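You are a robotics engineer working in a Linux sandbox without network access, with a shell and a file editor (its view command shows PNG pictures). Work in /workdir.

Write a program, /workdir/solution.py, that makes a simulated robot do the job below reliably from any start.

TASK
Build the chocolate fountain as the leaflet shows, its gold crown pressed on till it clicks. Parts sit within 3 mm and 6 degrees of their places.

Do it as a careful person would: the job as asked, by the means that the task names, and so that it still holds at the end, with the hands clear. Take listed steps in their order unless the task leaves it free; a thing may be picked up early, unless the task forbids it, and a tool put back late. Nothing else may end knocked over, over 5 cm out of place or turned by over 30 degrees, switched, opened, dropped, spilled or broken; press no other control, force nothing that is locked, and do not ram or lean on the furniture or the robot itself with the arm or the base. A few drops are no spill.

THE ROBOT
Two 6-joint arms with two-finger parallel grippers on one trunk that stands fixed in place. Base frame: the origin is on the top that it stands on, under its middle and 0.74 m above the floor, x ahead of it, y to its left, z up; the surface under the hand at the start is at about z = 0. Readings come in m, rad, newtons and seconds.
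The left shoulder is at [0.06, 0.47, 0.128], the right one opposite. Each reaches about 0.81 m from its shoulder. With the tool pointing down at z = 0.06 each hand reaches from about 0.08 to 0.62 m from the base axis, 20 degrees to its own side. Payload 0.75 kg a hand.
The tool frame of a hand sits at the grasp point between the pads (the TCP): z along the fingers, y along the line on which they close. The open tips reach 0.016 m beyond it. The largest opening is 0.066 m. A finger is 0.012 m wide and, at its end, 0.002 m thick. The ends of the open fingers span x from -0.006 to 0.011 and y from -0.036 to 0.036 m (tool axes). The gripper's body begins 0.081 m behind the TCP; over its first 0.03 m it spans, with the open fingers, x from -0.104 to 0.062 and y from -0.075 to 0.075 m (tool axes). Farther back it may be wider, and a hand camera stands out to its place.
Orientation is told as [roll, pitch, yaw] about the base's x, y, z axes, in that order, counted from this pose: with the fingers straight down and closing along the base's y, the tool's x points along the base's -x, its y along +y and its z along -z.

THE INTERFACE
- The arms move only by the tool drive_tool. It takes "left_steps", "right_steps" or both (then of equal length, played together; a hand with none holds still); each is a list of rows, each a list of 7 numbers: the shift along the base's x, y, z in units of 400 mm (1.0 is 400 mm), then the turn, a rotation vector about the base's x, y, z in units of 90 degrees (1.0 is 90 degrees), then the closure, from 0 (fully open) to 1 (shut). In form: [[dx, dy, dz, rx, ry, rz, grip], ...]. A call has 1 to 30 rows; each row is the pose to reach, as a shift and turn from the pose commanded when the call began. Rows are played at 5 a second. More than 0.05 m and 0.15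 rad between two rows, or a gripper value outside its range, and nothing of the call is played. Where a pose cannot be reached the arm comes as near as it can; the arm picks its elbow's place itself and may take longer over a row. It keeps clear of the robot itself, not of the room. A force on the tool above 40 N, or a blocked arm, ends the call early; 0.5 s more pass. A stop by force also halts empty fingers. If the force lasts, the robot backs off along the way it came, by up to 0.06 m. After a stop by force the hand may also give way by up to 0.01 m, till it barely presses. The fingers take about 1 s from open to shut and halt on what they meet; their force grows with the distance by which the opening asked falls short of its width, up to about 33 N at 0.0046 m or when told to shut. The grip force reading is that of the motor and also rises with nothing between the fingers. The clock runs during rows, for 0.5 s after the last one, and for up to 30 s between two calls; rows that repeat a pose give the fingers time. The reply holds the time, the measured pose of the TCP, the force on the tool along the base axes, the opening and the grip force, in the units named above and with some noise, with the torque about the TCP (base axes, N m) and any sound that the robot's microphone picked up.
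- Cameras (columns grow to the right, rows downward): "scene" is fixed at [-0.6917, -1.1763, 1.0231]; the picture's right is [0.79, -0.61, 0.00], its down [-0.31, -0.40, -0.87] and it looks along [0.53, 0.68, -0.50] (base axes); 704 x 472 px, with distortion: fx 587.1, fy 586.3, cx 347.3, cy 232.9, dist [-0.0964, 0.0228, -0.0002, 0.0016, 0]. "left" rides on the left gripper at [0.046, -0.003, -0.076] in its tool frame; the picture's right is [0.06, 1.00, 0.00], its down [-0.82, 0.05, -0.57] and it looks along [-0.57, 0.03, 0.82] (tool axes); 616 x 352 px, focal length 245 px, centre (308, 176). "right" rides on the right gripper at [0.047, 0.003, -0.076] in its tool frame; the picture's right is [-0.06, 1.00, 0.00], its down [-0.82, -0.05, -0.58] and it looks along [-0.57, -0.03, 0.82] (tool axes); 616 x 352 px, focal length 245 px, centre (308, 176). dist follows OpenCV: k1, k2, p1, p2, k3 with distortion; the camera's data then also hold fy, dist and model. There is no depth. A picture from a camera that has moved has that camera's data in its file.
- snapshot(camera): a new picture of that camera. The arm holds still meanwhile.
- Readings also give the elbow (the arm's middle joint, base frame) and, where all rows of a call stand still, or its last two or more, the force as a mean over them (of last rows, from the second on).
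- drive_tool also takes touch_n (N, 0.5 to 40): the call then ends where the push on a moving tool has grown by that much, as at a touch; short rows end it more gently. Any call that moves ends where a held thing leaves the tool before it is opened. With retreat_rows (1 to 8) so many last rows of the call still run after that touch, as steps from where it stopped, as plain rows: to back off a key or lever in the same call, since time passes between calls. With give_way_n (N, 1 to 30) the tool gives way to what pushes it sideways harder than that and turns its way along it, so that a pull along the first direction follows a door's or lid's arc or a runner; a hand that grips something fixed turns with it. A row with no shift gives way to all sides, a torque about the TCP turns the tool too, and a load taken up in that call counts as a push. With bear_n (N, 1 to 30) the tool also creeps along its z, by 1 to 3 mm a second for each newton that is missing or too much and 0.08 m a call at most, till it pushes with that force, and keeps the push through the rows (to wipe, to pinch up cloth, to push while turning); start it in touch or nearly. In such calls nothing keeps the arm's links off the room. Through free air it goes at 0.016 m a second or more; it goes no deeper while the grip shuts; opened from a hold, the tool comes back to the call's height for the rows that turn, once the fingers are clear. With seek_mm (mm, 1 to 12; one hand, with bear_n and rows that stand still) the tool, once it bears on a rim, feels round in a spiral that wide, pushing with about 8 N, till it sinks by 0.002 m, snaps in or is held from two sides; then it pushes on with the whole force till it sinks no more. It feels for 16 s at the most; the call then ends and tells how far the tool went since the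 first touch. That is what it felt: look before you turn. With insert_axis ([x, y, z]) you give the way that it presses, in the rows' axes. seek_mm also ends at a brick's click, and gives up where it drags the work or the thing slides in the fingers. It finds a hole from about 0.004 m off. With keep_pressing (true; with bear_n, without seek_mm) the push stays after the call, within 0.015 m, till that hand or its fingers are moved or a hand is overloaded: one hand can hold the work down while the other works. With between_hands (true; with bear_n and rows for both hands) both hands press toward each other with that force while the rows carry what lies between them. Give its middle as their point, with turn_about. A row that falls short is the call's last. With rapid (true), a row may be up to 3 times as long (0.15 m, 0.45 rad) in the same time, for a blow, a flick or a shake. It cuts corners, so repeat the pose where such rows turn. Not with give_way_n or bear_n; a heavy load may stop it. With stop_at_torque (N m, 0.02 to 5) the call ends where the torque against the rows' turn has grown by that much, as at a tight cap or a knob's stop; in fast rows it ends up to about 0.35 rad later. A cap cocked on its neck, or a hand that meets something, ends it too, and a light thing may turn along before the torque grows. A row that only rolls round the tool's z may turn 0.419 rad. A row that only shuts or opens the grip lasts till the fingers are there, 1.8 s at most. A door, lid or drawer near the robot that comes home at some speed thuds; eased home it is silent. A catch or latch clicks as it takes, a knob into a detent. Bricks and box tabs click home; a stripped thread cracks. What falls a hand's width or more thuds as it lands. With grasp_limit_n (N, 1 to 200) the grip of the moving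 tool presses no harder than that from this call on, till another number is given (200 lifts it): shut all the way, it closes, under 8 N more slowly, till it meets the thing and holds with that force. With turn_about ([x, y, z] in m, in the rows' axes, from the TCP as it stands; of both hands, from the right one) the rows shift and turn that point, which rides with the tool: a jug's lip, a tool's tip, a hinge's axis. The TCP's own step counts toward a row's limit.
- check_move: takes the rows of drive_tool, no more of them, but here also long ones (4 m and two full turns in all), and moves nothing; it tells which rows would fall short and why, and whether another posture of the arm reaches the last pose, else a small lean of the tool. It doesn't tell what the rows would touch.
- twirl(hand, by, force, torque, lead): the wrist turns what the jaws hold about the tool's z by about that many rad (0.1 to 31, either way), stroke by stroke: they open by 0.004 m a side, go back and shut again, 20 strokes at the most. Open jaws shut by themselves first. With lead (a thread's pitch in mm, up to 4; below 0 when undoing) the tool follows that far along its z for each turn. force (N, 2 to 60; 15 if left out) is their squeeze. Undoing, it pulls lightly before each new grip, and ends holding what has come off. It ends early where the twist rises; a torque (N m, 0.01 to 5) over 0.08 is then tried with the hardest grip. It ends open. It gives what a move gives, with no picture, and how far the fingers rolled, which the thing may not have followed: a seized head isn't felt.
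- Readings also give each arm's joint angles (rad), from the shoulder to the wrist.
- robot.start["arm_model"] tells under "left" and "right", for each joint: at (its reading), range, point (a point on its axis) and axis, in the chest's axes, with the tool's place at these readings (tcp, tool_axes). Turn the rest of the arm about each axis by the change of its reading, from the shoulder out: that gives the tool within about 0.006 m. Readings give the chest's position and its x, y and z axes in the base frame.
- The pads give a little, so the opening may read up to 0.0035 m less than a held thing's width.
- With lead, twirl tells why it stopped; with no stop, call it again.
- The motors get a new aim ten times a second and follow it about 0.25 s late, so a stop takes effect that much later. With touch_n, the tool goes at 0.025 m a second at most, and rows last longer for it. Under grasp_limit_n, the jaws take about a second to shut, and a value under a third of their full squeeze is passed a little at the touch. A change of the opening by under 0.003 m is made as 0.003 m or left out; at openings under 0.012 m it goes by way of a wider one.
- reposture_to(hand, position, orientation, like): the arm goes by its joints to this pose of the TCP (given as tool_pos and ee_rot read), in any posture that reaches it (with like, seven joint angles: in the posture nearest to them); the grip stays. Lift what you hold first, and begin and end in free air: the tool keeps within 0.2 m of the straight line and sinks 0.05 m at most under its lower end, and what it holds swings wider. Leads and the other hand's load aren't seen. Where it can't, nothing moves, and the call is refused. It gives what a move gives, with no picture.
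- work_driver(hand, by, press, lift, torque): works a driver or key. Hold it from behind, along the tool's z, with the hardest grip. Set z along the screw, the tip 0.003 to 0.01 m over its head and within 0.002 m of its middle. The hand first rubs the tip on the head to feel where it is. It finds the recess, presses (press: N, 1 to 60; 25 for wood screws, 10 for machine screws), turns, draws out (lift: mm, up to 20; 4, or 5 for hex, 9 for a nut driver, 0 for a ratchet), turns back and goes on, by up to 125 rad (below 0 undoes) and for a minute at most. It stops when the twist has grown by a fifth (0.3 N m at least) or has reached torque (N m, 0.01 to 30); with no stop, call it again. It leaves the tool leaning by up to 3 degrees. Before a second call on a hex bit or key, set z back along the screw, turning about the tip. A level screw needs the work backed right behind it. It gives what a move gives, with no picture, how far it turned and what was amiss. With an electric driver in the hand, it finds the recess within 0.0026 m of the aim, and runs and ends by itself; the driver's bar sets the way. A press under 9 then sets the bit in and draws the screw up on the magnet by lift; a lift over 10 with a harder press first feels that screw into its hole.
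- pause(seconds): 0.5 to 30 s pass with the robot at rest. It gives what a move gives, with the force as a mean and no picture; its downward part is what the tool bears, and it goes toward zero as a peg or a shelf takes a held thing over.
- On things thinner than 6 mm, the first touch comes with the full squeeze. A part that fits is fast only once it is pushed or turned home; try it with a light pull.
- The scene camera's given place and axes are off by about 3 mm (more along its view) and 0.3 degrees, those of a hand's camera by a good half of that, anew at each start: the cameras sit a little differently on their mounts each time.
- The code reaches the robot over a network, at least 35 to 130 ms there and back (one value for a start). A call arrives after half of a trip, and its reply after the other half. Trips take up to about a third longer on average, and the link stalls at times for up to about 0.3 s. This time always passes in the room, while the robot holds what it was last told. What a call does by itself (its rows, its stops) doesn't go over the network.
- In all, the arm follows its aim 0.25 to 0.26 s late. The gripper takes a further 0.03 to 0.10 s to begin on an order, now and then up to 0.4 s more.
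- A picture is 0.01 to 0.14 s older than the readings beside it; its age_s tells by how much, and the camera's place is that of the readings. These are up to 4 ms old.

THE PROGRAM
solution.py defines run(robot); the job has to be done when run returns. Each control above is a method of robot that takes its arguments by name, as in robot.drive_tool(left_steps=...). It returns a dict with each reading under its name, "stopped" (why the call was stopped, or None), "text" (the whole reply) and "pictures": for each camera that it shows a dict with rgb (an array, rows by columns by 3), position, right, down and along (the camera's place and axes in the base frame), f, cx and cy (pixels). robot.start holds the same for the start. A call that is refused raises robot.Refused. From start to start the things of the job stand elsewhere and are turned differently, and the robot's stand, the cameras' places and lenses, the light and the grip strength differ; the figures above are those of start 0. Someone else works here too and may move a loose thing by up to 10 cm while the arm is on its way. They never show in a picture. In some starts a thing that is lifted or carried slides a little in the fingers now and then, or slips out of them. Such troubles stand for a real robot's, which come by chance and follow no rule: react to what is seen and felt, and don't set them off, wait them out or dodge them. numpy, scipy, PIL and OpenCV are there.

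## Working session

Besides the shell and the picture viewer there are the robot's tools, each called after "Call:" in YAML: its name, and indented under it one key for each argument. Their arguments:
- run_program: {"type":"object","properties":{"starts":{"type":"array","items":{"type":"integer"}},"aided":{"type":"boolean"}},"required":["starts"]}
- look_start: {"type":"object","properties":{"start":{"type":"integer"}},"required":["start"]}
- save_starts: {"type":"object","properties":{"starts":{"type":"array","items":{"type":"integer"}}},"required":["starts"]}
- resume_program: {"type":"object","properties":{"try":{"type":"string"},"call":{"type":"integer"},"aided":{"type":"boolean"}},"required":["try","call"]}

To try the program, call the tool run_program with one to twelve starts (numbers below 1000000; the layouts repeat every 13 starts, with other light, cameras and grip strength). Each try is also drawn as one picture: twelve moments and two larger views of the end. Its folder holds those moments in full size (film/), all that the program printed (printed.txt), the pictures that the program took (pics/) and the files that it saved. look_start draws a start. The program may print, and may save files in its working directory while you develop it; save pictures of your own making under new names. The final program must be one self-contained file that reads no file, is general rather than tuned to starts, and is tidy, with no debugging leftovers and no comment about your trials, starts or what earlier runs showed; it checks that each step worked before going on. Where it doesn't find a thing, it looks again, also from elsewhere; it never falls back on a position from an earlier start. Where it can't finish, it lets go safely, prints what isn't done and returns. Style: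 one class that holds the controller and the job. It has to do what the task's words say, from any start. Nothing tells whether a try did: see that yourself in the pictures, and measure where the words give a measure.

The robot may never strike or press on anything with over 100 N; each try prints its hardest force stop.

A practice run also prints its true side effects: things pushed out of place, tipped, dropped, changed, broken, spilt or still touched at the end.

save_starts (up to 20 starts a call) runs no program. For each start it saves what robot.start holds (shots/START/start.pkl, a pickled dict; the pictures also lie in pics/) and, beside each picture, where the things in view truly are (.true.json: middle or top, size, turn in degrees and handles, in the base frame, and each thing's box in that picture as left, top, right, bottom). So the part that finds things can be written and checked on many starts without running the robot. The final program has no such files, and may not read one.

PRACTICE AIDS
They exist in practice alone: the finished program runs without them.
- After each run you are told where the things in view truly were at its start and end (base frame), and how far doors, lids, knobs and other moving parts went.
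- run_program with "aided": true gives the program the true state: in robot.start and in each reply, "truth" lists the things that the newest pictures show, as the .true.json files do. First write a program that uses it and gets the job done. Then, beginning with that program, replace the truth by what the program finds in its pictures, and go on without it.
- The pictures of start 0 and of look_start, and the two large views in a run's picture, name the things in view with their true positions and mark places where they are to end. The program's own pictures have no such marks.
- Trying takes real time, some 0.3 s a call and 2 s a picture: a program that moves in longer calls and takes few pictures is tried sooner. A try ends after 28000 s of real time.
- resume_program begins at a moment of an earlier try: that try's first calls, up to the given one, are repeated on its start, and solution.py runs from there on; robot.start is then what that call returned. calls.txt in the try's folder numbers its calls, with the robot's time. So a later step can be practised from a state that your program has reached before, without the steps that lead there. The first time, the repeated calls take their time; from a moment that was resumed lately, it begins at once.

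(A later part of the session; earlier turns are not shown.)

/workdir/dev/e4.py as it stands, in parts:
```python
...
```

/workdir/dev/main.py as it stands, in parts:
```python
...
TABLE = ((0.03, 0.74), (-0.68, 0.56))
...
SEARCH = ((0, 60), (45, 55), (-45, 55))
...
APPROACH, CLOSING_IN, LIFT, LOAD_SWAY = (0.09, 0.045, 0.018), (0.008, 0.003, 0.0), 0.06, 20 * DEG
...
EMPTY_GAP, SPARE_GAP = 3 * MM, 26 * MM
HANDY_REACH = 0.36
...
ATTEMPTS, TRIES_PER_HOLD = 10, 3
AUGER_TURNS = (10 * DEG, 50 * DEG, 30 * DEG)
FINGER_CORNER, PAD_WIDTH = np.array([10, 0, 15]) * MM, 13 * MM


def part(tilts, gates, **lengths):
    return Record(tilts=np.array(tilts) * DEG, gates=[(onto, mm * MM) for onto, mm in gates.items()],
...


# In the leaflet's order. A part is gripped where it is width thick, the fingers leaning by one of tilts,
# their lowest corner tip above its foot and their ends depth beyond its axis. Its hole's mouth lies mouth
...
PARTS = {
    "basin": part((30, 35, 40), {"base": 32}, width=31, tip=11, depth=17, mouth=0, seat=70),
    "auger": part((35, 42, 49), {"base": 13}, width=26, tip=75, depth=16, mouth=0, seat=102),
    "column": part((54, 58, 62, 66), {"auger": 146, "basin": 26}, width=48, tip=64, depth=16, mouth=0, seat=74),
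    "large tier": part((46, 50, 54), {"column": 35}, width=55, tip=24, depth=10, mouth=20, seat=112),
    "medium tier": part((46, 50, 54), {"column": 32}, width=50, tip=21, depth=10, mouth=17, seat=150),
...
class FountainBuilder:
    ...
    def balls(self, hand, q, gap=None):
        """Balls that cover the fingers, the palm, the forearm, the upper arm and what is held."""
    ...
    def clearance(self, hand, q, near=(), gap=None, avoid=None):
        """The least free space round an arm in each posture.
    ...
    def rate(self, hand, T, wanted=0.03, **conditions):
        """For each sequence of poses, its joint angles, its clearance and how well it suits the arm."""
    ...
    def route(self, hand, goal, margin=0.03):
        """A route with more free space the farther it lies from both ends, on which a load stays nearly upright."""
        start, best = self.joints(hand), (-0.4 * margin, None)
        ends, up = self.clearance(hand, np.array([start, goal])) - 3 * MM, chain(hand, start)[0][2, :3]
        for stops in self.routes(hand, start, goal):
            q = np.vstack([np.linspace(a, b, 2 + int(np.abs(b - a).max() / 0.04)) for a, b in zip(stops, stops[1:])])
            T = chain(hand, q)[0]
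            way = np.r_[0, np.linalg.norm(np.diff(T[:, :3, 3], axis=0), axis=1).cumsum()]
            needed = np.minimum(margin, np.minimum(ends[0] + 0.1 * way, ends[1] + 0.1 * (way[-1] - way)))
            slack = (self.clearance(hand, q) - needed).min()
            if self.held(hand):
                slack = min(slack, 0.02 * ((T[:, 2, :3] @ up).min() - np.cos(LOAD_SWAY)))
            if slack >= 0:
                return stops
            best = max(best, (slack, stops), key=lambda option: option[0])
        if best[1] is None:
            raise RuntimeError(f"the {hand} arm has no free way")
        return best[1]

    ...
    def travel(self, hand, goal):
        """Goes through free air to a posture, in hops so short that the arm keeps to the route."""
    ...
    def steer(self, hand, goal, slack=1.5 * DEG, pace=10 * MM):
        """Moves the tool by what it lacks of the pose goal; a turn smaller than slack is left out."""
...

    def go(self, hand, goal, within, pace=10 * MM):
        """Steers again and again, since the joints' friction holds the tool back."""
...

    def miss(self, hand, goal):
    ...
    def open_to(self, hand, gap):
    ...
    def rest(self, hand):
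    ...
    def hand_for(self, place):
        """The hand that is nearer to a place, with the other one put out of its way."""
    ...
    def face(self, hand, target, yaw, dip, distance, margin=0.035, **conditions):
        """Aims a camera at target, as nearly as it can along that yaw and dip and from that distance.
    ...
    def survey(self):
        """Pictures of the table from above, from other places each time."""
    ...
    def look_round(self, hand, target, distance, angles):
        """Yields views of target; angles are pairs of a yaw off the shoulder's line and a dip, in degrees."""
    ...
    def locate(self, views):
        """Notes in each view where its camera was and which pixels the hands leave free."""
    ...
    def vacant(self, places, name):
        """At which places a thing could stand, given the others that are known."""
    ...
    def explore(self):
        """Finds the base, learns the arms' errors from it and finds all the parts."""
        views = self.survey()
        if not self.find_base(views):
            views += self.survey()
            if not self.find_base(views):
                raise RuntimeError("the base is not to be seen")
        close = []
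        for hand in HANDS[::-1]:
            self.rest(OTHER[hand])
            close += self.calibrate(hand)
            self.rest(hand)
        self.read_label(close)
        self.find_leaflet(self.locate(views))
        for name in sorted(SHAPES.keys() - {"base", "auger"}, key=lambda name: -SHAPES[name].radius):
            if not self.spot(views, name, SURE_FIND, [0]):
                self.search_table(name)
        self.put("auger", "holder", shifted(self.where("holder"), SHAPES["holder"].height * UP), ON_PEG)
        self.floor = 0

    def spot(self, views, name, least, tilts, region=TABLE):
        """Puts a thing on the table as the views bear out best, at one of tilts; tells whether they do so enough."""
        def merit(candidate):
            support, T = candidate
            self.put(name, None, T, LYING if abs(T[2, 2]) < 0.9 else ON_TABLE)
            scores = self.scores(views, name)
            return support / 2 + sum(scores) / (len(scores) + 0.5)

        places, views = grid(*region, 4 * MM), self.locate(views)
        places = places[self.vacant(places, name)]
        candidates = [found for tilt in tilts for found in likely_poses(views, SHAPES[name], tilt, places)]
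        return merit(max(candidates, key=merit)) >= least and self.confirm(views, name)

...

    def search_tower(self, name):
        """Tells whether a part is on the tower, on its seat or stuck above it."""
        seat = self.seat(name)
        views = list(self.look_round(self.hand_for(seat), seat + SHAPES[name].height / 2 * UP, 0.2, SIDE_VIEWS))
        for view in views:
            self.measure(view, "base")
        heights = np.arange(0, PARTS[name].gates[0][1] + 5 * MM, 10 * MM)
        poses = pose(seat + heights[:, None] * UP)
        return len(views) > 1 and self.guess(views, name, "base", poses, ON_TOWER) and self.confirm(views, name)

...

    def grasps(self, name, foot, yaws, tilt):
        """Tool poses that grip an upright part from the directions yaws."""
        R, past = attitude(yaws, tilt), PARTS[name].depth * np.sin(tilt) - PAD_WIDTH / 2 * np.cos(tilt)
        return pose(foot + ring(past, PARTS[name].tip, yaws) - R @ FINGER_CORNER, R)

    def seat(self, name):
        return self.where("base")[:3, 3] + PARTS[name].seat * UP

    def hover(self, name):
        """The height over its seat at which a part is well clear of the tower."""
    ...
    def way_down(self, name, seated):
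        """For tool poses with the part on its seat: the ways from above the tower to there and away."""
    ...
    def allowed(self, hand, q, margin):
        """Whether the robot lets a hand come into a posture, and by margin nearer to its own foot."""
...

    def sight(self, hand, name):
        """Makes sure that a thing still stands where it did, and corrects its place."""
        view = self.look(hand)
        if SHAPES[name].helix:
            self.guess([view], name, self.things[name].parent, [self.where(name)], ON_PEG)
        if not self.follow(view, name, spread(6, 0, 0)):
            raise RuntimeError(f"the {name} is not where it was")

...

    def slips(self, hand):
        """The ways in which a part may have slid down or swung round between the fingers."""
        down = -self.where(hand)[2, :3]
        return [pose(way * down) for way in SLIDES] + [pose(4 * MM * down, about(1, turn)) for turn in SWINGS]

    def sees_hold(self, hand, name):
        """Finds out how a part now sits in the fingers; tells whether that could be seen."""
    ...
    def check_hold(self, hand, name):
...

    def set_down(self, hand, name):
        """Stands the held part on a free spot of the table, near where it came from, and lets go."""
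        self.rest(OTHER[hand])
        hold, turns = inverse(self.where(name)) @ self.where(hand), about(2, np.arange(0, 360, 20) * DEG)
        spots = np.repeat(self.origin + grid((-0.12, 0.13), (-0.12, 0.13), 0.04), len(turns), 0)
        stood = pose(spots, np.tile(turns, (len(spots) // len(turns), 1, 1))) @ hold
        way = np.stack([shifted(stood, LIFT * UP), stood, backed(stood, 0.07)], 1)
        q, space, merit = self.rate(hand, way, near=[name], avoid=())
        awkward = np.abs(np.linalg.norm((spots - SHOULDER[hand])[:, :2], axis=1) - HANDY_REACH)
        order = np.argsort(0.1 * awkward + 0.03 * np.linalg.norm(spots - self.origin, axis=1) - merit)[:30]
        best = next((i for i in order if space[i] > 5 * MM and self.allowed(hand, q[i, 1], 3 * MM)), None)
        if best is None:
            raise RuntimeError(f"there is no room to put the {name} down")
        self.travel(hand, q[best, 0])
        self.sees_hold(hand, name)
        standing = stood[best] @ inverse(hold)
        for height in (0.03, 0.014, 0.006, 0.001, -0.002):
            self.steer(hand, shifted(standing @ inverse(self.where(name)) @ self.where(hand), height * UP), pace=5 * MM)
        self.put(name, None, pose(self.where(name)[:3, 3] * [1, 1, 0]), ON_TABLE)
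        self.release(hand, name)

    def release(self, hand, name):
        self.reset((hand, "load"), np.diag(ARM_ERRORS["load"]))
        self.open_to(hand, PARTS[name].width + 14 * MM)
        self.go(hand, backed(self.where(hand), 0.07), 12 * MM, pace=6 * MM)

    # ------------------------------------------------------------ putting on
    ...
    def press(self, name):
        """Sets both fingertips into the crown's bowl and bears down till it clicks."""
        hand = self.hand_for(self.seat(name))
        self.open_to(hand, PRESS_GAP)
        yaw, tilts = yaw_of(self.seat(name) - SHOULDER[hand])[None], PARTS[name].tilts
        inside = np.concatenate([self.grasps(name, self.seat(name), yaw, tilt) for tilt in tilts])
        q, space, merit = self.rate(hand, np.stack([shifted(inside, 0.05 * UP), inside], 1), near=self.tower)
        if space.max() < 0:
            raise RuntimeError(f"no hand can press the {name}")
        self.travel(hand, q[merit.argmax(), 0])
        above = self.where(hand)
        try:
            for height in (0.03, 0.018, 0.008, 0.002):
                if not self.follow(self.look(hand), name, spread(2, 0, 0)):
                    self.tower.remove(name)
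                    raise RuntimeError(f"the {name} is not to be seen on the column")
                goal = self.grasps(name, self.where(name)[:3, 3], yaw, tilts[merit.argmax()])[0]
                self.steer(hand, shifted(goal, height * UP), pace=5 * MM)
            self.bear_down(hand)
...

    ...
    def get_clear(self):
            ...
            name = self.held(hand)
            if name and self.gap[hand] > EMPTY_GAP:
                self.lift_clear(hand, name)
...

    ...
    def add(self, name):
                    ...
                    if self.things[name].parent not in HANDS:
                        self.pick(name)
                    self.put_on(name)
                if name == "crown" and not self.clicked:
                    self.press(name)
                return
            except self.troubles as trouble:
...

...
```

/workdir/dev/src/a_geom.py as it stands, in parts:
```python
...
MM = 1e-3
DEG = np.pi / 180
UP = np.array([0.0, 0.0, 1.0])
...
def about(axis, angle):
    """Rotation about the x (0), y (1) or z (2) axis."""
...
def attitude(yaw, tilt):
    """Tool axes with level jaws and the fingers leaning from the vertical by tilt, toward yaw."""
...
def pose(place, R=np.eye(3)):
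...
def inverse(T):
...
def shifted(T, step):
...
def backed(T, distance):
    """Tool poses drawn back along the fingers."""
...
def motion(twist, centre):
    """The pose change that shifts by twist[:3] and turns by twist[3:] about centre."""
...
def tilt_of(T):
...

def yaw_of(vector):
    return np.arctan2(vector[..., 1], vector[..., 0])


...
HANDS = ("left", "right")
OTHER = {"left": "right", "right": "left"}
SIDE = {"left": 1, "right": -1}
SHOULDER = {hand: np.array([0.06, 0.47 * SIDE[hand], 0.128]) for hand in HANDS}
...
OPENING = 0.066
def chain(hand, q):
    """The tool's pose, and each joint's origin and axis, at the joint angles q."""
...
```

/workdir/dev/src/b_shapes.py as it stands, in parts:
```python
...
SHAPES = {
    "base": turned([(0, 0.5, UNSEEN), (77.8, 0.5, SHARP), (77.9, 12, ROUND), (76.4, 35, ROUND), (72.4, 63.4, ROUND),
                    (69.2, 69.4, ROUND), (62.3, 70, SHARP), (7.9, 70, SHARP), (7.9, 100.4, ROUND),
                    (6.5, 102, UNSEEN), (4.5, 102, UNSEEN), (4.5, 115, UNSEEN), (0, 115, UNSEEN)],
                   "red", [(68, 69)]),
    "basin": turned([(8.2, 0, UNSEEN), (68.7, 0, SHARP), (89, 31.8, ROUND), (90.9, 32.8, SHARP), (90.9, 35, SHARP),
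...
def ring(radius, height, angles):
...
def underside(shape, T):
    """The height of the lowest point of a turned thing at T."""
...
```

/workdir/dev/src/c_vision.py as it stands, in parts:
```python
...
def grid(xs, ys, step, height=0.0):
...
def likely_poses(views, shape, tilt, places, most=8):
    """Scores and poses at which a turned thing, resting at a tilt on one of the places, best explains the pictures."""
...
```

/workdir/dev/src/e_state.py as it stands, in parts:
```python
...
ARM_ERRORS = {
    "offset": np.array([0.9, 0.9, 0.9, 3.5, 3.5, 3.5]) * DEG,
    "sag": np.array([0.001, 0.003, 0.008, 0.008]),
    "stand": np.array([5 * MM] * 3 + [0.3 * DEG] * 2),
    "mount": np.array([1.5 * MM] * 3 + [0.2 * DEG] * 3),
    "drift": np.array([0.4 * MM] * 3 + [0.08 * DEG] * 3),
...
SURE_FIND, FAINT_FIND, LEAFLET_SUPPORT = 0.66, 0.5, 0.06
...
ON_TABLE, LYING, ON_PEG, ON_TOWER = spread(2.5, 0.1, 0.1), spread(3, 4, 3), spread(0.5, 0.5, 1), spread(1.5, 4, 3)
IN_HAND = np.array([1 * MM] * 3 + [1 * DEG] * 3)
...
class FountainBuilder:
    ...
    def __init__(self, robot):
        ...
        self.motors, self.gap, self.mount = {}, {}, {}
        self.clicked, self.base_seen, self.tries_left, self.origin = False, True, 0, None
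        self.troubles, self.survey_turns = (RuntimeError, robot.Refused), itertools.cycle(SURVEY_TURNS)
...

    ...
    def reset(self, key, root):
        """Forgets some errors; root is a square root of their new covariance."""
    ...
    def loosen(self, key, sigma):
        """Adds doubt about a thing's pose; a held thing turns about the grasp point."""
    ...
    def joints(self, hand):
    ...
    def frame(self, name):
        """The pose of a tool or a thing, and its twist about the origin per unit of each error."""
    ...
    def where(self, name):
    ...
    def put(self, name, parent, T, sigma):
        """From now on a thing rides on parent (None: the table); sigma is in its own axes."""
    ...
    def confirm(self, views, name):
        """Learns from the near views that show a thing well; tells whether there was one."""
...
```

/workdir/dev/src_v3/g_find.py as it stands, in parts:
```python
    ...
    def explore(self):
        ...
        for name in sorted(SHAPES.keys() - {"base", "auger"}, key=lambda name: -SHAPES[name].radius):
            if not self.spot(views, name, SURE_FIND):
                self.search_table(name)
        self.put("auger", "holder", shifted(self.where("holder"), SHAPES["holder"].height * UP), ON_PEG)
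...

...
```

```bash
cd /workdir && cat dev/debug.py; cat dev/build.py; cat tmp/rf.py; cat tmp/rd.py; cat tmp/t12.py; cat tmp/c3.py; cat dev/off.py; cat dev/dry.py; ls; ls runs 2>/dev/null | tail -40
```

```text
import pickle, time, os, sys, traceback
np.set_printoptions(precision=1, suppress=True, linewidth=200)
NAMES={'base':'fountain base','basin':'fountain basin','auger':'auger','holder':'auger holder','column':'fountain column','large tier':'large fountain tier','medium tier':'medium fountain tier','small tier':'small fountain tier','crown':'fountain crown','guide':'auger guide','leaflet':'fountain leaflet'}
LOG=open('log.txt','w')
import builtins
def log(*a): builtins.print(*a,file=LOG,flush=True)
def print(*a): builtins.print(*a); log('PRINT',*a)
class Spy:
    busy=None
    def __init__(s,robot,n=0):
        s._r=robot; s.n=n; s.start=robot.start; s.Refused=robot.Refused; s.T={}; s.pic=None; s.note(robot.start)
    def note(s,r):
        for t in r.get('truth') or []:
            o=s.T.get(t['name'])
            if o and t['name'] in NAMES.values() and NAMES.get(s.busy)!=t['name'] and (np.linalg.norm(np.subtract(o['centre'],t['centre']))>0.004 or abs(o['tilt']-t['tilt'])>3): log('   MOVED',s.n,t['name'],o['centre'],t['centre'],t['tilt'])
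            s.T[t['name']]=t
    def __getattr__(s,k):
        f=getattr(s._r,k)
        def g(**kw):
            try: r=f(**kw)
            except s.Refused as e: log('   ! REFUSED',k,e,kw if k!='drive_tool' else ''); raise
            s.n+=1; s.note(r)
            if k=='snapshot': s.pic=r['pictures'][kw['camera']]
            else:
                extra=[l for l in r['text'].split('\n') if l and not l.startswith(('left_','right_','chest','time_s')) and 'joints allow' not in l]
                if extra or r.get('stopped'): log('   !',s.n,k,r.get('stopped'),extra)
            return r
        return g
class Debug(FountainBuilder):
    verbose=True; views=None
    def look(s,hand):
        v=super().look(hand); v.n=s.robot.n; v.pic=s.robot.pic
        if s.views is None: s.views=[]
        s.views.append(dict(n=v.n,hand=hand,motors=v.motors,gap=v.gap,pic={k:x for k,x in v.pic.items() if k!='rgb'},state=s.state(),truth=dict(s.robot.T)))
        os.makedirs('v',exist_ok=True); np.save(f'v/{v.n}.npy',v.pic['rgb'])
        return v
    def guess(s,views,name,parent,poses,sigma):
        s.verbose=False
        try: r=super().guess(views,name,parent,poses,sigma)
        finally: s.verbose=True
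        T=s.where(name); log(f'    guess {name} on {parent} {len(views)} views {len(poses)} poses -> {r} {T[:3,3]*1e3} yaw {yaw_of(T[:3,0])/DEG:.0f}'); return r
    def fit(s,view,name):
        f=super().fit(view,name)
        if s.verbose: log(f'    fit {view.n} {view.hand} {name}+0', 'none' if not hasattr(f,'twist') else f'n0 sc {f.score:.2f} sur {f.surprise:.1f} {f.twist[:3]*1e3} {f.twist[3:]/DEG}')
        return f
    def plan(s,name):
        p=super().plan(name); log(f'PLAN {name} {p.hand} tilt {p.tilt/DEG:.0f} yaw {p.yaw/DEG:.0f} direct {p.direct} q {p.q[2]/DEG}'); return p
    def drive(s,hand,twists,**o):
        s.last=(hand,s.where(hand),twists[-1],o); return super().drive(hand,twists,**o)
    last=None
    def take(s,reply):
        r=super().take(reply)
        if s.last:
            hand,a,t,o=s.last; s.last=None
            b=s.where(hand); tw=twist_between(a,b,a[:3,3]); name=s.held(hand)
            log(f'  drive {s.robot.n} {hand} cmd {t[:3]*1e3} {t[3:]/DEG} got {tw[:3]*1e3} {tw[3:]/DEG} gap {s.gap[hand]*1e3:.1f} F {np.array(s.reply[hand+"_ft_force"])} {"SEEK" if o else ""}',s.mis(name) if name else '')
        return r
    onto=None
    def misfit(s,name,*a):
        s.onto=a; return super().misfit(name,*a)
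    def mis(s,name):
        m=FountainBuilder.misfit(s,name,*(s.onto or PARTS[name].gates[0]))
        return '' if np.linalg.norm(m.aside)>0.03 else f'| h {m.height*1e3:.1f} aside {m.aside[0]*1e3:.2f} {m.aside[1]*1e3:.2f} turn {m.turn[:2]/DEG}'+(f' yaw {yaw_of(s.where(name)[:3,0])/DEG:.1f}' if name=='auger' else '')
    def observe(s,hand,name,*a,**k):
        r=super().observe(hand,name,*a,**k); log('  OBS',s.robot.n,s.mis(name)); return r
    def state(s): return pickle.dumps({k:v for k,v in s.__dict__.items() if k not in('robot','views','reply','troubles','survey_turns','last')})
    def put(s,name,parent,*a):
        if parent in HANDS: s.robot.busy=name
        return super().put(name,parent,*a)
    def recover(s,name):
        log('RECOVER',s.robot.n,name); s.robot.busy=name if s.things[name].parent in HANDS else None; return super().recover(name)
    def add(s,name):
        super().add(name); s.robot.busy=None; s.mark('added '+name)
    def explore(s):
        super().explore(); s.mark('explored')
    def pick(s,name):
        super().pick(name); s.mark('picked '+name)
    def mark(s,tag):
        log(f'MARK {tag} call {s.robot.n} t={s.reply["time_s"]}'); open(f'state_{s.robot.n}.pkl','wb').write(s.state())
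    @classmethod
    def resume(c,robot,path):
        s=c.__new__(c); s.robot=Spy(robot,int(path.split('_')[-1][:-4])); s.__dict__.update(pickle.load(open(path,'rb'))); s.reply=robot.start; s.troubles=(RuntimeError,robot.Refused); s.survey_turns=itertools.cycle(SURVEY_TURNS); [s.__dict__.setdefault(k,v) for k,v in dict(clicked=False,base_seen=True,tries_left=3,origin=None).items()]; return s
    def dump(s): pickle.dump(s.views,open('views.pkl','wb'))
    def compare(s):
        for n in s.things:
            t=s.robot.T.get(NAMES[n]); T=s.where(n)
            if t: c=T[:3,3]+T[:3,2]*t['size'][2]/2; log('  ',n,T[:3,3]*1e3,'err',(c-t['centre'])*1e3,'tilt %.1f/%s'%(tilt_of(T)/DEG,t['tilt']),'yaw %.0f/%s'%(np.arctan2(T[1,0],T[0,0])/DEG,t['yaw']))
        t=s.robot.T.get('fountain leaflet')
        if s.leaflet is not None and t: log('   leaflet',s.leaflet[:2,3]*1e3,np.arctan2(s.leaflet[1,0],s.leaflet[0,0])/DEG,t['centre'],t['yaw'])
import glob,sys
src=''.join(open(f).read() for f in sorted(glob.glob('/workdir/dev/src/[a-y]_*.py')))
open('/workdir/dev/main.py','w').write(src)
if len(sys.argv)>1:
    extra='' if sys.argv[1]=='final' else '\n\n'+open('/workdir/dev/debug.py').read()+'\n\n'+open(sys.argv[1]).read()
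    open('/workdir/solution.py','w').write(src+extra)
def run(robot):
    b=Debug(Spy(robot)); t=time.process_time()
    try: b.build()
    except Exception: traceback.print_exc(); log(traceback.format_exc())
    sys.stdout=LOG; b.compare(); print('cpu',time.process_time()-t); b.dump()
def run(robot):
    b=Debug(Spy(robot)); t=time.process_time()
    try:
        b.explore()
        for name in ('guide','column','auger'):
            for lean in (0,35):
                b.pick(name); hand=b.things[name].parent
                if lean: b.shift(hand,np.zeros(3),-lean*DEG*b.where(hand)[:3,1])
                T=b.where(name); b.put(name,None,pose(T[:3,3]*[1,1,0]),ON_TABLE)
                b.release(hand,name); b.floor=0.18
                vs=list(b.look_round(hand,T[:3,3]*[1,1,0],0.3,SEARCH)); b.floor=0
                tr=b.robot.T[NAMES[name]]; print('DROP',name,lean,'from',(T[:3,3]*1e3).round(),'->',tr['centre'],tr['tilt'],tr['yaw'],[v.n for v in vs])
                if tr['tilt']>10 or not b.spot(vs,name,*(T[:2,3,None]+[-0.15,0.15])): break
            if name=='auger' and not lean and tr['tilt']<10: break
        b.floor=0.18; vs=b.survey(); print('SURVEY',vs[0].n,vs[-1].n); b.mark('end')
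    except Exception: traceback.print_exc(); log(traceback.format_exc())
    b.dump()
import sys; sys.path.insert(0,'dev')
from off import *
for run in sys.argv[1:]:
    try: V=loadsome(run,lambda i,n:i<16); st=open(states(run)[0],'rb').read()
    except Exception as e: continue
    b=builder(st); T=V[-1].truth; old={n:b.where(n)[:2,3] for n in b.things}
    for n in list(b.things):
        if n!='base': del b.things[n]
    t0=time.time(); out=[]
    for name in sorted(SHAPES.keys()-{'base','auger'},key=lambda n:-SHAPES[n].radius):
        ok=b.spot(V,name); t=T.get(NAMES[name])
        out.append('%s%s %.0f(%.0f)'%('' if ok else 'FAIL ',name[:3],np.linalg.norm(b.where(name)[:2,3]-t['centre'][:2])*1e3 if t else -1,np.linalg.norm(old[name]-t['centre'][:2])*1e3 if t else -1))
    print(run,'%.0fs'%(time.time()-t0),' '.join(out),flush=True)
import sys; sys.path.insert(0,'dev')
from off import *
CASES={'tier':('037_start143','large tier',[0,180],345,400),'a130':('033_start130','auger',[0,90],235,272),'a137':('033_start137','auger',[0,90],200,239),'g137':('033_start137','guide',[0,110,59,180],200,239),
 'c130':('033_start130','column',[0,94],235,272),'c214':('037_start214','column',[0,94],335,390),'a214':('037_start214','auger',[0,90],335,390)}
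for k in sys.argv[1:]:
    run,name,tilts,a,z=CASES[k]; V=loadsome(run,lambda i,n:a<=n<=z)[:19]; b=builder(V[-1].state); t=V[-1].truth[NAMES[name]]; print(k,len(V),V[0].n,V[-1].n,t)
    b.locate(V); places=grid(*TABLE,4*MM); places=places[b.vacant(places,name)]
    for tilt in tilts:
        t0=time.time(); C=likely_poses(V,SHAPES[name],tilt*DEG,places); t1=time.time(); rows=[]
        for s,T in C:
            b.put(name,None,T,LYING if abs(T[2,2])<0.9 else ON_TABLE); sc=b.scores(V,name); rows.append((s/2+sum(sc)/(len(sc)+.5),s,T[:3,3]+T[:3,2]*SHAPES[name].height/2,yaw_of(T[:3,2])/DEG,np.array(sc)))
        print(' tilt',tilt,'%.0f+%.0fs'%(t1-t0,time.time()-t1))
        for r in sorted(rows,key=lambda r:-r[0])[:3 if tilt else 1]: print('   m %.2f c %.2f'%r[:2],r[2]*1e3//1,'%.0f'%r[3],r[4],flush=True)
import sys,pickle,time; sys.path.insert(0,'/workdir/dev')
from main import *
from sheet import sheet
np.set_printoptions(precision=2,suppress=True,linewidth=200)
NAMES={'base':'fountain base','basin':'fountain basin','auger':'auger','holder':'auger holder','column':'fountain column','large tier':'large fountain tier','medium tier':'medium fountain tier','small tier':'small fountain tier','crown':'fountain crown','guide':'auger guide','leaflet':'fountain leaflet'}
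def overlay(b,view,names,sc=2,half=None):
    now=b.motors,b.gap; b.motors,b.gap=view.motors,view.gap
    P,_=b.edges_in_view(view,names); b.motors,b.gap=now
    im=cv2.resize(view.image.clip(0,255).astype(np.uint8),None,fx=sc,fy=sc,interpolation=cv2.INTER_CUBIC); U=(project(view,P)+0.5)*sc-0.5
    for a in U[::2]: cv2.circle(im,tuple(int(x) for x in np.round(a*8)),5,(0,255,0),-1,cv2.LINE_AA,3)
    if half and len(U):
        m=((U.min(0)+U.max(0))/2).astype(int); k=half*sc; im=cv2.copyMakeBorder(im,k,k,k,k,0)[m[1]:m[1]+2*k,m[0]:m[0]+2*k]
    return np.ascontiguousarray(im[::-1,::-1])
def oldlog(run):
    L=pickle.load(open(f'/workdir/runs/{run}/log.pkl','rb')); T={}
    for l in L[::-1]:
        for t in l.get('truth') or []: T[t['name']]=t
    s=int(run.split('start')[1])%13; st=pickle.load(open(f'/workdir/shots/{s}/start.pkl','rb'))
    b=FountainBuilder(Record(start=st,Refused=ValueError))
    def view(l):
        b.take(l['last']); v=develop(l['pic']); v.hand,v.motors,v.gap=l['cam'],b.motors,b.gap; return v
    return L,T,b,view
import glob
def loadrun(run):
    d=glob.glob(f'/workdir/runs/{run}*')[0]; V=pickle.load(open(d+'/views.pkl','rb')); out=[]
    for r in V:
        v=develop({**r['pic'],'rgb':np.load(f"{d}/v/{r['n']}.npy")}); v.hand,v.motors,v.gap,v.n,v.state,v.truth=r['hand'],r['motors'],r['gap'],r['n'],r['state'],r['truth']; v.place=chain(v.hand,v.motors[v.hand])[0][:3,3]; out.append(v)
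    return out
def builder(state):
    b=FountainBuilder.__new__(FountainBuilder); b.__dict__.update(pickle.loads(state)); return b
def loadsome(run,pick):
    d=glob.glob(f'/workdir/runs/{run}*')[0]; V=pickle.load(open(d+'/views.pkl','rb')); out=[]
    for i,r in enumerate(V):
        if pick(i,r['n']):
            v=develop({**r['pic'],'rgb':np.load(f"{d}/v/{r['n']}.npy")}); v.hand,v.motors,v.gap,v.n,v.state,v.truth=r['hand'],r['motors'],r['gap'],r['n'],r['state'],r['truth']; v.place=chain(v.hand,v.motors[v.hand])[0][:3,3]; out.append(v)
    return out
def states(run):
    return sorted(glob.glob(glob.glob(f'/workdir/runs/{run}*')[0]+'/state_*.pkl'),key=lambda f:int(f.split('_')[-1][:-4]))
# planning only: arms teleport, things are where the truth says
import sys; sys.path.insert(0,'/workdir/dev')
from off import *
import json
class Dry(FountainBuilder):
    def __init__(s,start):
        st=pickle.load(open(f'/workdir/shots/{start}/start.pkl','rb')); super().__init__(Record(start=st,Refused=ValueError)); s.note=[]
        T={}
        for f in glob.glob(f'/workdir/shots/{start}/pics/*.true.json')+glob.glob(f'/workdir/shots/{start}/*.true.json'):
            d=json.load(open(f))
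            for t in (d if isinstance(d,list) else d['things']): T[t['name']]=t
        s.T=T
        if start==8: T.update({k:v for k,v in oldlog('006_start8')[1].items() if k not in T})
        for n in SHAPES:
            if n!='auger': s.put(n,None,pose(np.r_[T[NAMES[n]]['centre'][:2],0]),np.zeros(6))
        s.put('auger','holder',shifted(s.where('holder'),SHAPES['holder'].height*UP),np.zeros(6))
        t=T['fountain leaflet']; s.leaflet=pose(np.r_[t['centre'][:2],0],about(2,(t['yaw']+90)*DEG)); s.floor=0
        for h in HANDS: s.motors[h]=s.posture(h,*REST)
    def allowed(s,hand,q,margin):
        T=chain(hand,q)[0]; return np.linalg.norm((T[:3,3]-SHOULDER[hand])[:2])>0.125+margin
    def travel(s,hand,goal):
        stops=s.route(hand,goal)
        q=np.vstack([np.linspace(a,b,12) for a,b in zip(stops,stops[1:])]); T=chain(hand,q)[0]
        sway=np.arccos(np.clip(T[:,2,:3]@T[0,2,:3],-1,1)).max()/DEG
        s.note.append(f"{len(stops)}s z{T[:,2,3].max()*1e3:.0f} c{s.clearance(hand,q).min()*1e3:.0f}"+(f" SWAY{sway:.0f}" if s.held(hand) else ''))
        s.motors={**s.motors,hand:goal}
    def check_hold(s,*a): pass
    def jump(s,hand,T): s.motors={**s.motors,hand:joint_angles(hand,T)}
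def dry(start):
    b=Dry(start)
    for name,spec in PARTS.items():
        b.note=[]; t=time.process_time(); p=None
        try:
            p=b.plan(name); h=p.hand; b.rest(OTHER[h]); b.gap={**b.gap,h:OPENING}
            if not b.face(h,b.where(name)[:3,3],p.yaw,55*DEG,0.3): b.note.append('NOFACE')
            b.travel(h,p.q[0]); b.motors={**b.motors,h:p.q[2]}; b.gap={**b.gap,h:spec.width}
            b.put(name,h,b.where(name),np.zeros(6)); b.motors={**b.motors,h:p.q[3]}
            swept=b.bring(h,name); hold=inverse(b.where(name))@b.where(h)
            for onto,gate in spec.gates:
                b.watch(OTHER[h],b.seat(name)+(gate+spec.mouth)*UP,swept)
                b.jump(h,pose(b.seat(name)+gate*UP,b.where(name)[:3,:3])@hold)
            b.jump(h,pose(b.seat(name),b.where(name)[:3,:3])@hold); q=b.motors[h]
            b.put(name,'base',b.where(name),np.zeros(6)); b.tower.append(name); b.gap={**b.gap,h:spec.width+0.014}; b.jump(h,backed(b.where(h),0.07))
            print(start,f'{name:12}{h:6}t{p.tilt/DEG:.0f} {p.direct} r{np.linalg.norm((chain(h,p.q[2])[0][:3,3]-SHOULDER[h])[:2])*1e3:.0f}',(p.q[2]/DEG).round().astype(int),(q/DEG).round().astype(int),'|'.join(b.note),f'{time.process_time()-t:.1f}s')
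        except RuntimeError as e:
            print(start,name,'FAIL',e,b.note)
            b.put(name,'base',pose(b.seat(name)),np.zeros(6)); b.tower.append(name)
            for h in HANDS: b.motors[h]=b.posture(h,*REST)
    for h in HANDS: b.rest(h)
if __name__=='__main__':
    for s in eval(sys.argv[1]):
        try: dry(s)
        except KeyError as e: print(s,'missing',e)
dev
pics
runs
shots
solution.py
start0
tmp
031_start127
031_start128
032_start201
032_start202
032_start203
032_start204
032_start205
032_start206
033_start130
033_start132
033_start135
033_start137
034_start136
034_start145
034_start149
035_start136
035_start138
035_start145
036_start207
036_start208
036_start209
036_start210
036_start211
036_start212
036_start213
036_start214
036_start215
036_start216
036_start217
036_start218
037_start140
037_start141
037_start142
037_start143
037_start144
037_start146
037_start147
037_start207
037_start212
037_start214
```

```bash
cd /workdir && cat dev/ed.py && head -20 tmp/e4.py && cat dev/lint.py && cat tmp/show.py && cat dev/ov.sh && grep -n "MARK\|RECOVER\|PRINT\|slipped" runs/037_start143/log.txt | head -30; sed -n 325,345p runs/037_start143/calls.txt | cut -c1-160
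```

```text
def sub(f,a,b):
    f='/workdir/dev/src/'+f if not f.startswith('/') else f
    import glob
    f=glob.glob(f+'*')[0]
    s=open(f).read(); assert s.count(a)==1,(f,a,s.count(a)); open(f,'w').write(s.replace(a,b))
import sys,re; sys.path.insert(0,'dev'); from ed import sub
import glob
def between(prefix,a,b,new):
    f=glob.glob(f'dev/src/{prefix}*.py')[0]; s=open(f).read(); i=s.index(a); j=s.index(b,i) if b else len(s); open(f,'w').write(s[:i]+new+s[j:])
sub('a_','"""Rotation about the y (1) or z (2) axis."""','"""Rotation about the x (0), y (1) or z (2) axis."""')
sub('b_','''def surface_balls(shape):''','''def underside(shape, T):
    """The height of the lowest point of a turned thing at T."""
    return T[2, 3] + (shape.section @ [-np.hypot(T[2, 0], T[2, 1]), T[2, 2]]).min()


def resting(shape, tilt):
    """The pose of a turned thing that rests on the table at a tilt, its middle over the origin."""
    T = pose(np.zeros(3), about(1, tilt))
    return shifted(T, [-T[0, 2] * shape.height / 2, 0, -underside(shape, T)])


def surface_balls(shape):''')
sub('c_','EDGE_NOISE = 0.6\n','EDGE_NOISE = 0.6\nSLANT_STEP = 5 * DEG\n')
between('c_','def turned_support(','def leaflet_support','''def sketches(shape, count=144):
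    """Edge points and tangents of a turned thing, for eyes ever farther off its axis by SLANT_STEP."""
import ast,builtins,re,sys
src=open('/workdir/dev/main.py').read(); t=ast.parse(src)
defs={n.id for n in ast.walk(t) if isinstance(n,ast.Name) and isinstance(n.ctx,ast.Store)}|{n.name for n in ast.walk(t) if isinstance(n,(ast.FunctionDef,ast.ClassDef))}|{a.arg for n in ast.walk(t) if isinstance(n,ast.arguments) for a in n.args+n.kwonlyargs+[x for x in (n.vararg,n.kwarg) if x]}|{(a.asname or a.name).split('.')[0] for n in ast.walk(t) if isinstance(n,(ast.Import,ast.ImportFrom)) for a in n.names}|{n.name for n in ast.walk(t) if isinstance(n,ast.ExceptHandler)}
loads={n.id for n in ast.walk(t) if isinstance(n,ast.Name) and isinstance(n.ctx,ast.Load)}
print('undefined',loads-defs-set(dir(builtins)))
top={n.name for n in t.body if isinstance(n,ast.FunctionDef)}|{x.id for n in t.body if isinstance(n,ast.Assign) for y in n.targets for x in ast.walk(y) if isinstance(x,ast.Name)}
print('unused top',top-loads)
cls=[n for n in t.body if isinstance(n,ast.ClassDef)][0]; meths={n.name for n in cls.body if isinstance(n,ast.FunctionDef)}
at=[n for n in ast.walk(t) if isinstance(n,ast.Attribute) and isinstance(n.value,ast.Name) and n.value.id=='self']
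st={n.attr for n in at if isinstance(n.ctx,ast.Store)}; ld={n.attr for n in at if isinstance(n.ctx,ast.Load)}
print('unknown attr',ld-st-meths,'unused',(meths|st)-ld)
for f in ast.walk(t):
    if isinstance(f,ast.FunctionDef):
        s={n.id for n in ast.walk(f) if isinstance(n,ast.Name) and isinstance(n.ctx,ast.Store)}|{a.arg for a in f.args.args}; l={n.id for n in ast.walk(f) if isinstance(n,ast.Name) and isinstance(n.ctx,ast.Load)}
        if s-l-{'_','self'}: print('unused local',f.name,s-l-{'_'})
print('long',[i+1 for i,l in enumerate(src.split('\n')) if len(l)>120], 'lines',src.count('\n'))
import sys; sys.path.insert(0,'/workdir/dev')
from off import *
ns=eval(sys.argv[2]); V=loadsome(sys.argv[1],lambda i,n:min(ns)<=n<=max(ns)+8); ims=[]
for i,v in enumerate(V):
    if v.n in ns:
        b=builder(V[min(i+1,len(V)-1)].state if len(sys.argv)>4 and sys.argv[4]=='next' else v.state)
        im=overlay(b,v,list(b.things),2) if (len(sys.argv)<4 or sys.argv[3]!='raw') else cv2.resize(v.image.clip(0,255).astype(np.uint8)[::-1,::-1],None,fx=2,fy=2,interpolation=cv2.INTER_CUBIC)
        cv2.putText(im,f'{v.n} {v.hand}',(5,25),0,0.8,(255,255,0),2); ims.append(im)
sheet(ims,'/workdir/tmp/s.png',2 if len(ims)>1 else 1,0.75 if len(ims)>1 else 1)
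#!/bin/bash
# compact overview of runs: dev/ov.sh 030
for d in runs/$1_start*; do echo "== $d  $(grep -c check_move $d/log.txt) refusals"; grep -E "PRINT|MOVED|REFUSED|Traceback|^   !" $d/log.txt | grep -vE "every row|check_move|PRINT cpu|heard: snap|is built" | awk '/MOVED/{k=$3 $4; if(k==last) next; last=k} {print}' | cut -c1-170; done
487:MARK explored call 65 t=58.5
514:MARK picked basin call 87 t=110.8
590:MARK added basin call 132 t=149.1
623:MARK picked auger call 157 t=181.5
688:MARK added auger call 199 t=217.2
714:MARK picked column call 224 t=243.7
854:MARK added column call 302 t=320.9
880:MARK picked large tier call 326 t=346.2
881:PRINT Trouble with the large tier: the large tier has slipped
882:RECOVER 328 large tier
886:PRINT Trouble with the large tier: stopped in row 1 (right hand): the held thing left the tool; the commanded pose is now the measured one
887:RECOVER 330 large tier
1137:PRINT Trouble with the large tier: the large tier is not to be found
1138:RECOVER 445 large tier
1385:PRINT Trouble with the large tier: the large tier is not to be found
1386:RECOVER 565 large tier
1637:PRINT Trouble with the large tier: the large tier is not to be found
1638:RECOVER 683 large tier
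1889:PRINT Trouble with the large tier: the large tier is not to be found
1890:RECOVER 800 large tier
2136:PRINT Trouble with the large tier: the large tier is not to be found
2137:RECOVER 918 large tier
2390:PRINT Trouble with the large tier: the large tier is not to be found
2391:RECOVER 1036 large tier
2643:PRINT Trouble with the large tier: the large tier is not to be found
2644:RECOVER 1152 large tier
2899:PRINT Trouble with the large tier: the large tier is not to be found
2900:PRINT Giving up: the large tier could not be put on
2903:PRINT Not done: large tier, medium tier, small tier, crown, guide
2916:PRINT cpu 249.812456933
325 346.2 s drive_tool
326 346.3 s snapshot
327 349.0 s reposture_to
328 351.1 s reposture_to
329 352.1 s pause
330 353.1 s drive_tool
331 354.1 s pause
332 354.9 s drive_tool
333 356.5 s drive_tool
334 357.3 s reposture_to
335 359.0 s reposture_to
336 359.0 s snapshot
337 360.3 s reposture_to
338 361.4 s reposture_to
339 362.3 s reposture_to
340 363.3 s reposture_to
341 363.4 s snapshot
342 364.7 s reposture_to
343 366.0 s reposture_to
344 367.3 s reposture_to
345 368.4 s reposture_to
```

```bash
cd /workdir && cat > tmp/e5.py <<'EOF'
import sys,re; sys.path.insert(0,'dev'); from ed import sub
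import glob
def between(prefix,a,b,new):
    f=glob.glob(f'dev/src/{prefix}*.py')[0]; s=open(f).read(); i=s.index(a); j=s.index(b,i) if b else len(s); open(f,'w').write(s[:i]+new+s[j:])
sub('a_','''def yaw_of(vector):''','''def overturned(T):
    return tilt_of(T) > 30 * DEG


def axis_change(before, after):
    """The least pose change that takes one z axis, with its origin, to another."""
    return motion(np.r_[after[:3, 3] - before[:3, 3], np.cross(before[:3, 2], after[:3, 2])], before[:3, 3])


def yaw_of(vector):''')
sub('d_','''FINGER_CORNER, PAD_WIDTH = np.array([10, 0, 15]) * MM, 13 * MM
''','''FINGER_CORNER, PAD_WIDTH = np.array([10, 0, 15]) * MM, 13 * MM
ALL_YAWS, RESCUE_LEANS = np.arange(0, 360, 7.5) * DEG, np.array([0, 15, -15]) * DEG
MEETING_PLACES = (0.22, -0.12, 0.28), (0.42, 0.12, 0.4)
''')
sub('d_','''# In the leaflet's order.''','''def rescue(tilt, cant=0, **lengths):
    return Record(tilt=tilt * DEG, cant=cant * DEG, **{key: mm * MM for key, mm in lengths.items()})


# In the leaflet's order.''')
f=glob.glob('dev/src/d_*.py')[0]; s=open(f).read()
s=s.rstrip('\n')+'''

# A fallen part may rest at a tilt. It is then gripped from above where it is width thick: along from its foot
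# and off its axis, the fingers canted like its wall and their ends depth beyond that point.
RESCUES = {
    "auger": [rescue(90, width=26, along=30, off=0, depth=8)],
    "column": [rescue(94, width=53, along=30, off=0, depth=14)],
    "large tier": [rescue(180, cant=33, width=2, along=7, off=62, depth=5)],
    "medium tier": [rescue(180, cant=29, width=2, along=7, off=49.5, depth=5)],
    "small tier": [rescue(180, cant=24, width=2, along=7, off=38.5, depth=5)],
    "crown": [rescue(77, width=46, along=6, off=0, depth=14), rescue(180, width=46, along=6, off=0, depth=5)],
    "guide": [rescue(tilt, width=37, along=9, off=0, depth=7) for tilt in (59, 110, 180)],
}

'''
open(f,'w').write(s)
sub('e_','self.clicked, self.base_seen, self.tries_left, self.origin = False, True, 0, None',
 'self.clicked, self.base_seen = False, True\n        self.tries_left, self.origin, self.width = 0, np.eye(4), 0')
sub('f_','''on which a load stays nearly upright."""
        start, best = self.joints(hand), (-0.4 * margin, None)
        ends, up = self.clearance(hand, np.array([start, goal])) - 3 * MM, chain(hand, start)[0][2, :3]
''','''on which a load hardly sways."""
        start, best = self.joints(hand), (-0.4 * margin, None)
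        ends, up = self.clearance(hand, np.array([start, goal])) - 3 * MM, chain(hand, start)[0][2, :3]
        sway = min(np.pi, LOAD_SWAY + np.arccos(np.clip(chain(hand, goal)[0][2, :3] @ up, -1, 1)))
''')
sub('f_','np.cos(LOAD_SWAY)))','np.cos(sway)) + 1e-9)')
sub('g_','''            if not self.spot(views, name, SURE_FIND, [0]):
                self.search_table(name)''','''            if not self.spot(views, name, SURE_FIND):
                self.search_table(name)''')
between('g_','    def spot(','    def search_tower','''    def spot(self, views, name, least, tilts=(0,), region=TABLE):
        """Puts a thing on the table as the views bear out best, at one of tilts; tells whether they do so enough."""
        def merit(candidate):
            support, T = candidate
            self.put(name, None, T, LYING if abs(T[2, 2]) < 0.9 else ON_TABLE)
            scores = self.scores(views, name)
            return support / 2 + sum(scores) / (len(scores) + 0.5) - 0.05 * overturned(T)

        places, views = grid(*region, 4 * MM), self.locate(views)
        places = places[self.vacant(places, name)]
        candidates = [found for tilt in tilts for found in likely_poses(views, SHAPES[name], tilt, places)]
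        return merit(max(candidates, key=merit)) >= least and self.confirm(views, name)

    def search_table(self, name, tilts=(0,)):
        """Looks for a thing on the table, by turns round its likeliest place and all over. Returns the views."""
        for least in (SURE_FIND, FAINT_FIND):
            place = self.where(name)[:3, 3] * [1, 1, 0]
            views = list(self.look_round(self.hand_for(place), place, 0.3, SEARCH))
            if len(views) > 1 and self.spot(views, name, least, tilts, place[:2, None] + [-0.15, 0.15]):
                return views
            views += self.survey()
            if self.spot(views, name, least, tilts):
                return views
        raise RuntimeError(f"the {name} is not to be found")

''')
sub('g_','''                self.search_table(name)
        except''','''                self.search_table(name, [0] + [way.tilt for way in RESCUES.get(name, ())])
        except''')
between('h_','    def grasps(','    def seat(','''    def grasps(self, name, T, tilt, yaws=ALL_YAWS):
        """Tool poses that grip a part at T as for putting it on; yaws and tilt count in the part's frame."""
        R, past = attitude(yaws, tilt), PARTS[name].depth * np.sin(tilt) - PAD_WIDTH / 2 * np.cos(tilt)
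        return T @ pose(ring(past, PARTS[name].tip, yaws) - R @ FINGER_CORNER, R)

''')
between('h_','    def plan(','    def sight(','''    def holds(self, hand, name):
        """Yields the holds for putting a part on, with the room and the ease that the arm would have at the tower."""
        for tilt in PARTS[name].tilts:
            way = self.way_down(name, self.grasps(name, pose(self.seat(name)), tilt))
            _, room, ease = self.rate(hand, way, near=[name] + self.tower, gap=PARTS[name].width, avoid=())
            direct = room[ease.argmax()] > 3 * MM
            yield Record(grasps=self.grasps(name, self.where(name), tilt), width=PARTS[name].width, direct=direct,
                         room=room[ease.argmax()] if direct else 1, ease=0.01 * min(tilt, 30 * DEG) + direct * max(
                             ease.max(), -1))

    def rescues(self, name):
        """Yields the holds by which an overturned part can be lifted."""
        T = self.where(name)
        way = min(RESCUES[name], key=lambda way: abs(way.tilt - tilt_of(T)))
        yaws = ALL_YAWS if way.tilt > 3 else yaw_of(T[:3, 2]) + np.array([0, np.pi])
        places = T[:3, 3] + way.along * T[:3, 2] + ring(way.off, 0, yaws + np.pi / 2)
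        for lean in RESCUE_LEANS:
            R = attitude(yaws, lean) @ about(0, way.cant)
            ends = FINGER_CORNER - [PAD_WIDTH / 2, 0, way.depth]
            yield Record(grasps=pose(places - R @ ends, R), width=way.width, direct=True, room=1, ease=-0.02 * abs(lean))

    def plan(self, name):
        """Chooses the hand and the hold by which to take a part.

        A hold with which the part cannot be put on comes last: it serves to move the part to a better spot.
        """
        T, parent, options = self.where(name), self.things[name].parent, []
        near = [name] + {"holder": ["holder"], "base": self.tower}.get(parent, [])
        avoid = np.vstack(self.balls(parent, self.joints(parent))[:4]) if parent in HANDS else ()
        for hand in [hand for hand in HANDS if hand != parent]:
            for hold in self.rescues(name) if parent is None and overturned(T) else self.holds(hand, name):
                gap, lifted = min(OPENING, hold.width + SPARE_GAP), shifted(hold.grasps, LIFT * UP * (parent not in HANDS))
                way = np.stack([backed(hold.grasps, back) for back in (*APPROACH[:2], 0)] + [lifted], 1)
                q, space, merit = self.rate(hand, way, near=near, gap=gap, avoid=avoid)
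                space = np.minimum(space, hold.room)
                merit += hold.ease + 2 * np.minimum(space, 12 * MM)
                options += [Record(hand=hand, grasp=hold.grasps[i], part=T, width=hold.width, gap=gap, q=q[i],
                                   merit=merit[i], direct=hold.direct) for i in np.flatnonzero(space > 3 * MM)]
        options.sort(key=lambda option: -option.merit)
        for direct, margin in itertools.product((True, False), (8 * MM, 3 * MM, 0)):
            for option in [option for option in options if option.direct == direct][:40]:
                if self.allowed(option.hand, option.q[2], margin):
                    return option
        raise RuntimeError(f"no hand can get at the {name}")

''')
between('h_','    def pick(','    def slips(','''    def approach(self, plan, name):
        """Brings the open fingers round a part, steering by sight."""
        hand, parent = plan.hand, self.things[name].parent
        self.open_to(hand, plan.gap)
        if parent not in HANDS:
            self.rest(OTHER[hand])
            if self.face(hand, self.where(name)[:3, 3], yaw_of(-plan.grasp[:3, 0]), 55 * DEG, 0.3):
                self.sight(hand, "holder" if parent == "holder" else name)
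        self.travel(hand, plan.q[0])
        for distances in [[back] for back in APPROACH] + [CLOSING_IN]:
            self.sight(hand, name)
            goal = axis_change(plan.part, self.where(name)) @ plan.grasp
            for back in distances:
                self.steer(hand, backed(goal, back), slack=(1.5 if back in APPROACH else 4) * DEG)
        self.go(hand, goal, 2.5 * MM)
        if self.miss(hand, goal) > 3.5 * MM:
            raise RuntimeError(f"the fingers do not get round the {name}")

    def pick(self, name):
        """Takes a part from where it rests, or from the other hand."""
        plan, parent = self.plan(name), self.things[name].parent
        self.approach(plan, name)
        hand, T = plan.hand, self.where(name)
        self.open_to(hand, 0)
        if not plan.width - 6 * MM < self.gap[hand] < plan.width + 3 * MM:
            raise RuntimeError(f"the fingers have no proper hold of the {name}")
        if parent != "base":
            self.origin = T if parent is None and overturned(T) else pose(T[:3, 3] * [1, 1, 0])
        self.tries_left, self.width = TRIES_PER_HOLD, plan.width
        self.put(name, hand, self.where(name), IN_HAND * (4 if overturned(T) else 1))
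        self.check_hold(hand, name)
        self.reset((hand, "load"), np.diag(1.5 * ARM_ERRORS["sag"]))
        if parent in HANDS:
            self.release(parent)
            self.rest(parent)
        else:
            self.lift_clear(hand, name)
        self.loosen(name, IN_HAND * 4 * overturned(T))
        self.check_hold(hand, name)

    def hold_out(self, name):
        """Brings a rescued part to where the other hand can take it the right way round."""
        giver, random, count = self.things[name].parent, np.random.default_rng(self.tries_left), 400
        self.rest(OTHER[giver])
        R = attitude(random.uniform(-np.pi, 0, count) * SIDE[giver], random.uniform(0, 100 * DEG, count))
        offers = pose(random.uniform(*MEETING_PLACES, (count, 3)), R @ about(2, random.uniform(-np.pi, np.pi, count)))
        q, space, merit = self.rate(giver, np.stack([offers, backed(offers, 0.07)], 1), avoid=())
        merit[space < 0.03] = -np.inf
        for i in np.flatnonzero(space >= 0.03):
            T = offers[i] @ inverse(self.where(giver)) @ self.where(name)
            grasps = np.concatenate([self.grasps(name, T, tilt, ALL_YAWS[::3]) for tilt in PARTS[name].tilts])
            merit[i] += self.rate(OTHER[giver], np.stack([backed(grasps, APPROACH[0]), grasps], 1), gap=OPENING,
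                                  avoid=np.vstack(self.balls(giver, q[i, 0])[:4]))[2].max()
        if not np.isfinite(merit.max()):
            raise RuntimeError(f"the {name} cannot be handed over")
        self.travel(giver, q[merit.argmax(), 0])
        self.check_hold(giver, name)

    def lift_clear(self, hand, name):
        """Draws the held part straight up; in short steps as long as it is on the tower or on the holder."""
        start, T = self.where(hand), self.where(name)
        over = [other for other in ("base", "holder") if np.linalg.norm((T - self.where(other))[:2, 3]) < 0.03]
        low = underside(SHAPES[name], T)
        top = PARTS[name].seat + self.hover(name) if "base" in over else LIFT + 0.02 * len(over)
        for height in np.arange(low + 8 * MM, top - 0.03, 8 * MM) if over else ():
            self.steer(hand, shifted(start, (height - low) * UP), pace=4 * MM)
        self.go(hand, shifted(start, max(0, top - low) * UP), 12 * MM, pace=5 * MM)

''')
between('h_','    def set_down(',None,'''    def set_down(self, hand, name):
        """Puts the held part on a free spot of the table, near where it came from, and lets go."""
        self.rest(OTHER[hand])
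        hold, turns = inverse(self.where(name)) @ self.where(hand), about(2, np.arange(0, 360, 20) * DEG)
        spots = np.repeat(self.origin[:3, 3] + grid((-0.12, 0.13), (-0.12, 0.13), 0.04), len(turns), 0)
        rests = pose(spots, np.tile(turns, (len(spots) // len(turns), 1, 1)) @ self.origin[:3, :3])
        way = np.stack([shifted(rests @ hold, LIFT * UP), rests @ hold, backed(rests @ hold, 0.07)], 1)
        q, space, merit = self.rate(hand, way, near=[name], avoid=())
        awkward = np.abs(np.linalg.norm((spots - SHOULDER[hand])[:, :2], axis=1) - HANDY_REACH)
        order = np.argsort(0.1 * awkward + 0.03 * np.linalg.norm(spots - self.origin[:3, 3], axis=1) - merit)[:30]
        best = next((i for i in order if space[i] > 5 * MM and self.allowed(hand, q[i, 1], 3 * MM)), None)
        if best is None:
            raise RuntimeError(f"there is no room to put the {name} down")
        self.travel(hand, q[best, 0])
        self.sees_hold(hand, name)
        goal = rests[best] @ inverse(self.where(name)) @ self.where(hand)
        for height in (0.03, 0.014, 0.006, 0.001, -0.002):
            self.steer(hand, shifted(goal, height * UP), pace=5 * MM)
        self.put(name, None, shifted(rests[best], (self.where(name) - rests[best])[:3, 3] * [1, 1, 0]), ON_TABLE)
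        self.release(hand)

    def release(self, hand):
        self.reset((hand, "load"), np.diag(ARM_ERRORS["load"]))
        self.open_to(hand, self.gap[hand] + 15 * MM)
        self.go(hand, backed(self.where(hand), 0.07), 12 * MM, pace=6 * MM)
''')
sub('i_','self.release(hand, name)','self.release(hand)')
sub('i_','self.grasps(name, self.seat(name), yaw, tilt)','self.grasps(name, pose(self.seat(name)), tilt, yaw)')
sub('i_','self.grasps(name, self.where(name)[:3, 3], yaw, tilts[merit.argmax()])[0]','self.grasps(name, pose(self.where(name)[:3, 3]), tilts[merit.argmax()], yaw)[0]')
sub('j_','self.gap[hand] > EMPTY_GAP:','self.gap[hand] > min(EMPTY_GAP, self.width - 6 * MM):')
sub('j_','''                        self.pick(name)
''','''                        self.pick(name)
                    if overturned(self.origin):
                        self.hold_out(name)
                        self.pick(name)
''')
EOF
python3 tmp/e5.py && python3 dev/build.py && python3 dev/lint.py; grep -n "gap" runs/037_start207/log.txt | awk '{for(i=1;i<=NF;i++) if($i=="gap") print $(i+1)}' | uniq | tr '\n' ' ' | cut -c1-900
```

```text
undefined set()
unused top {'run'}
unknown attr set() unused {'build', '__init__'}
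long [1368, 1380] lines 1747
57.1 29.9 44.7 51.9 24.9 39.7 65.8 45.2 62.1 66.1 53.4 53.1 66.1 48.1 64.1 43.2 59.2 66.1 54.5 66.1 34.2 33.9 33.6 33.1 32.2 25.8 46.1 18.6 65.8 18.6 34.5 46.4 18.3 34.2 65.8 66.1 
```

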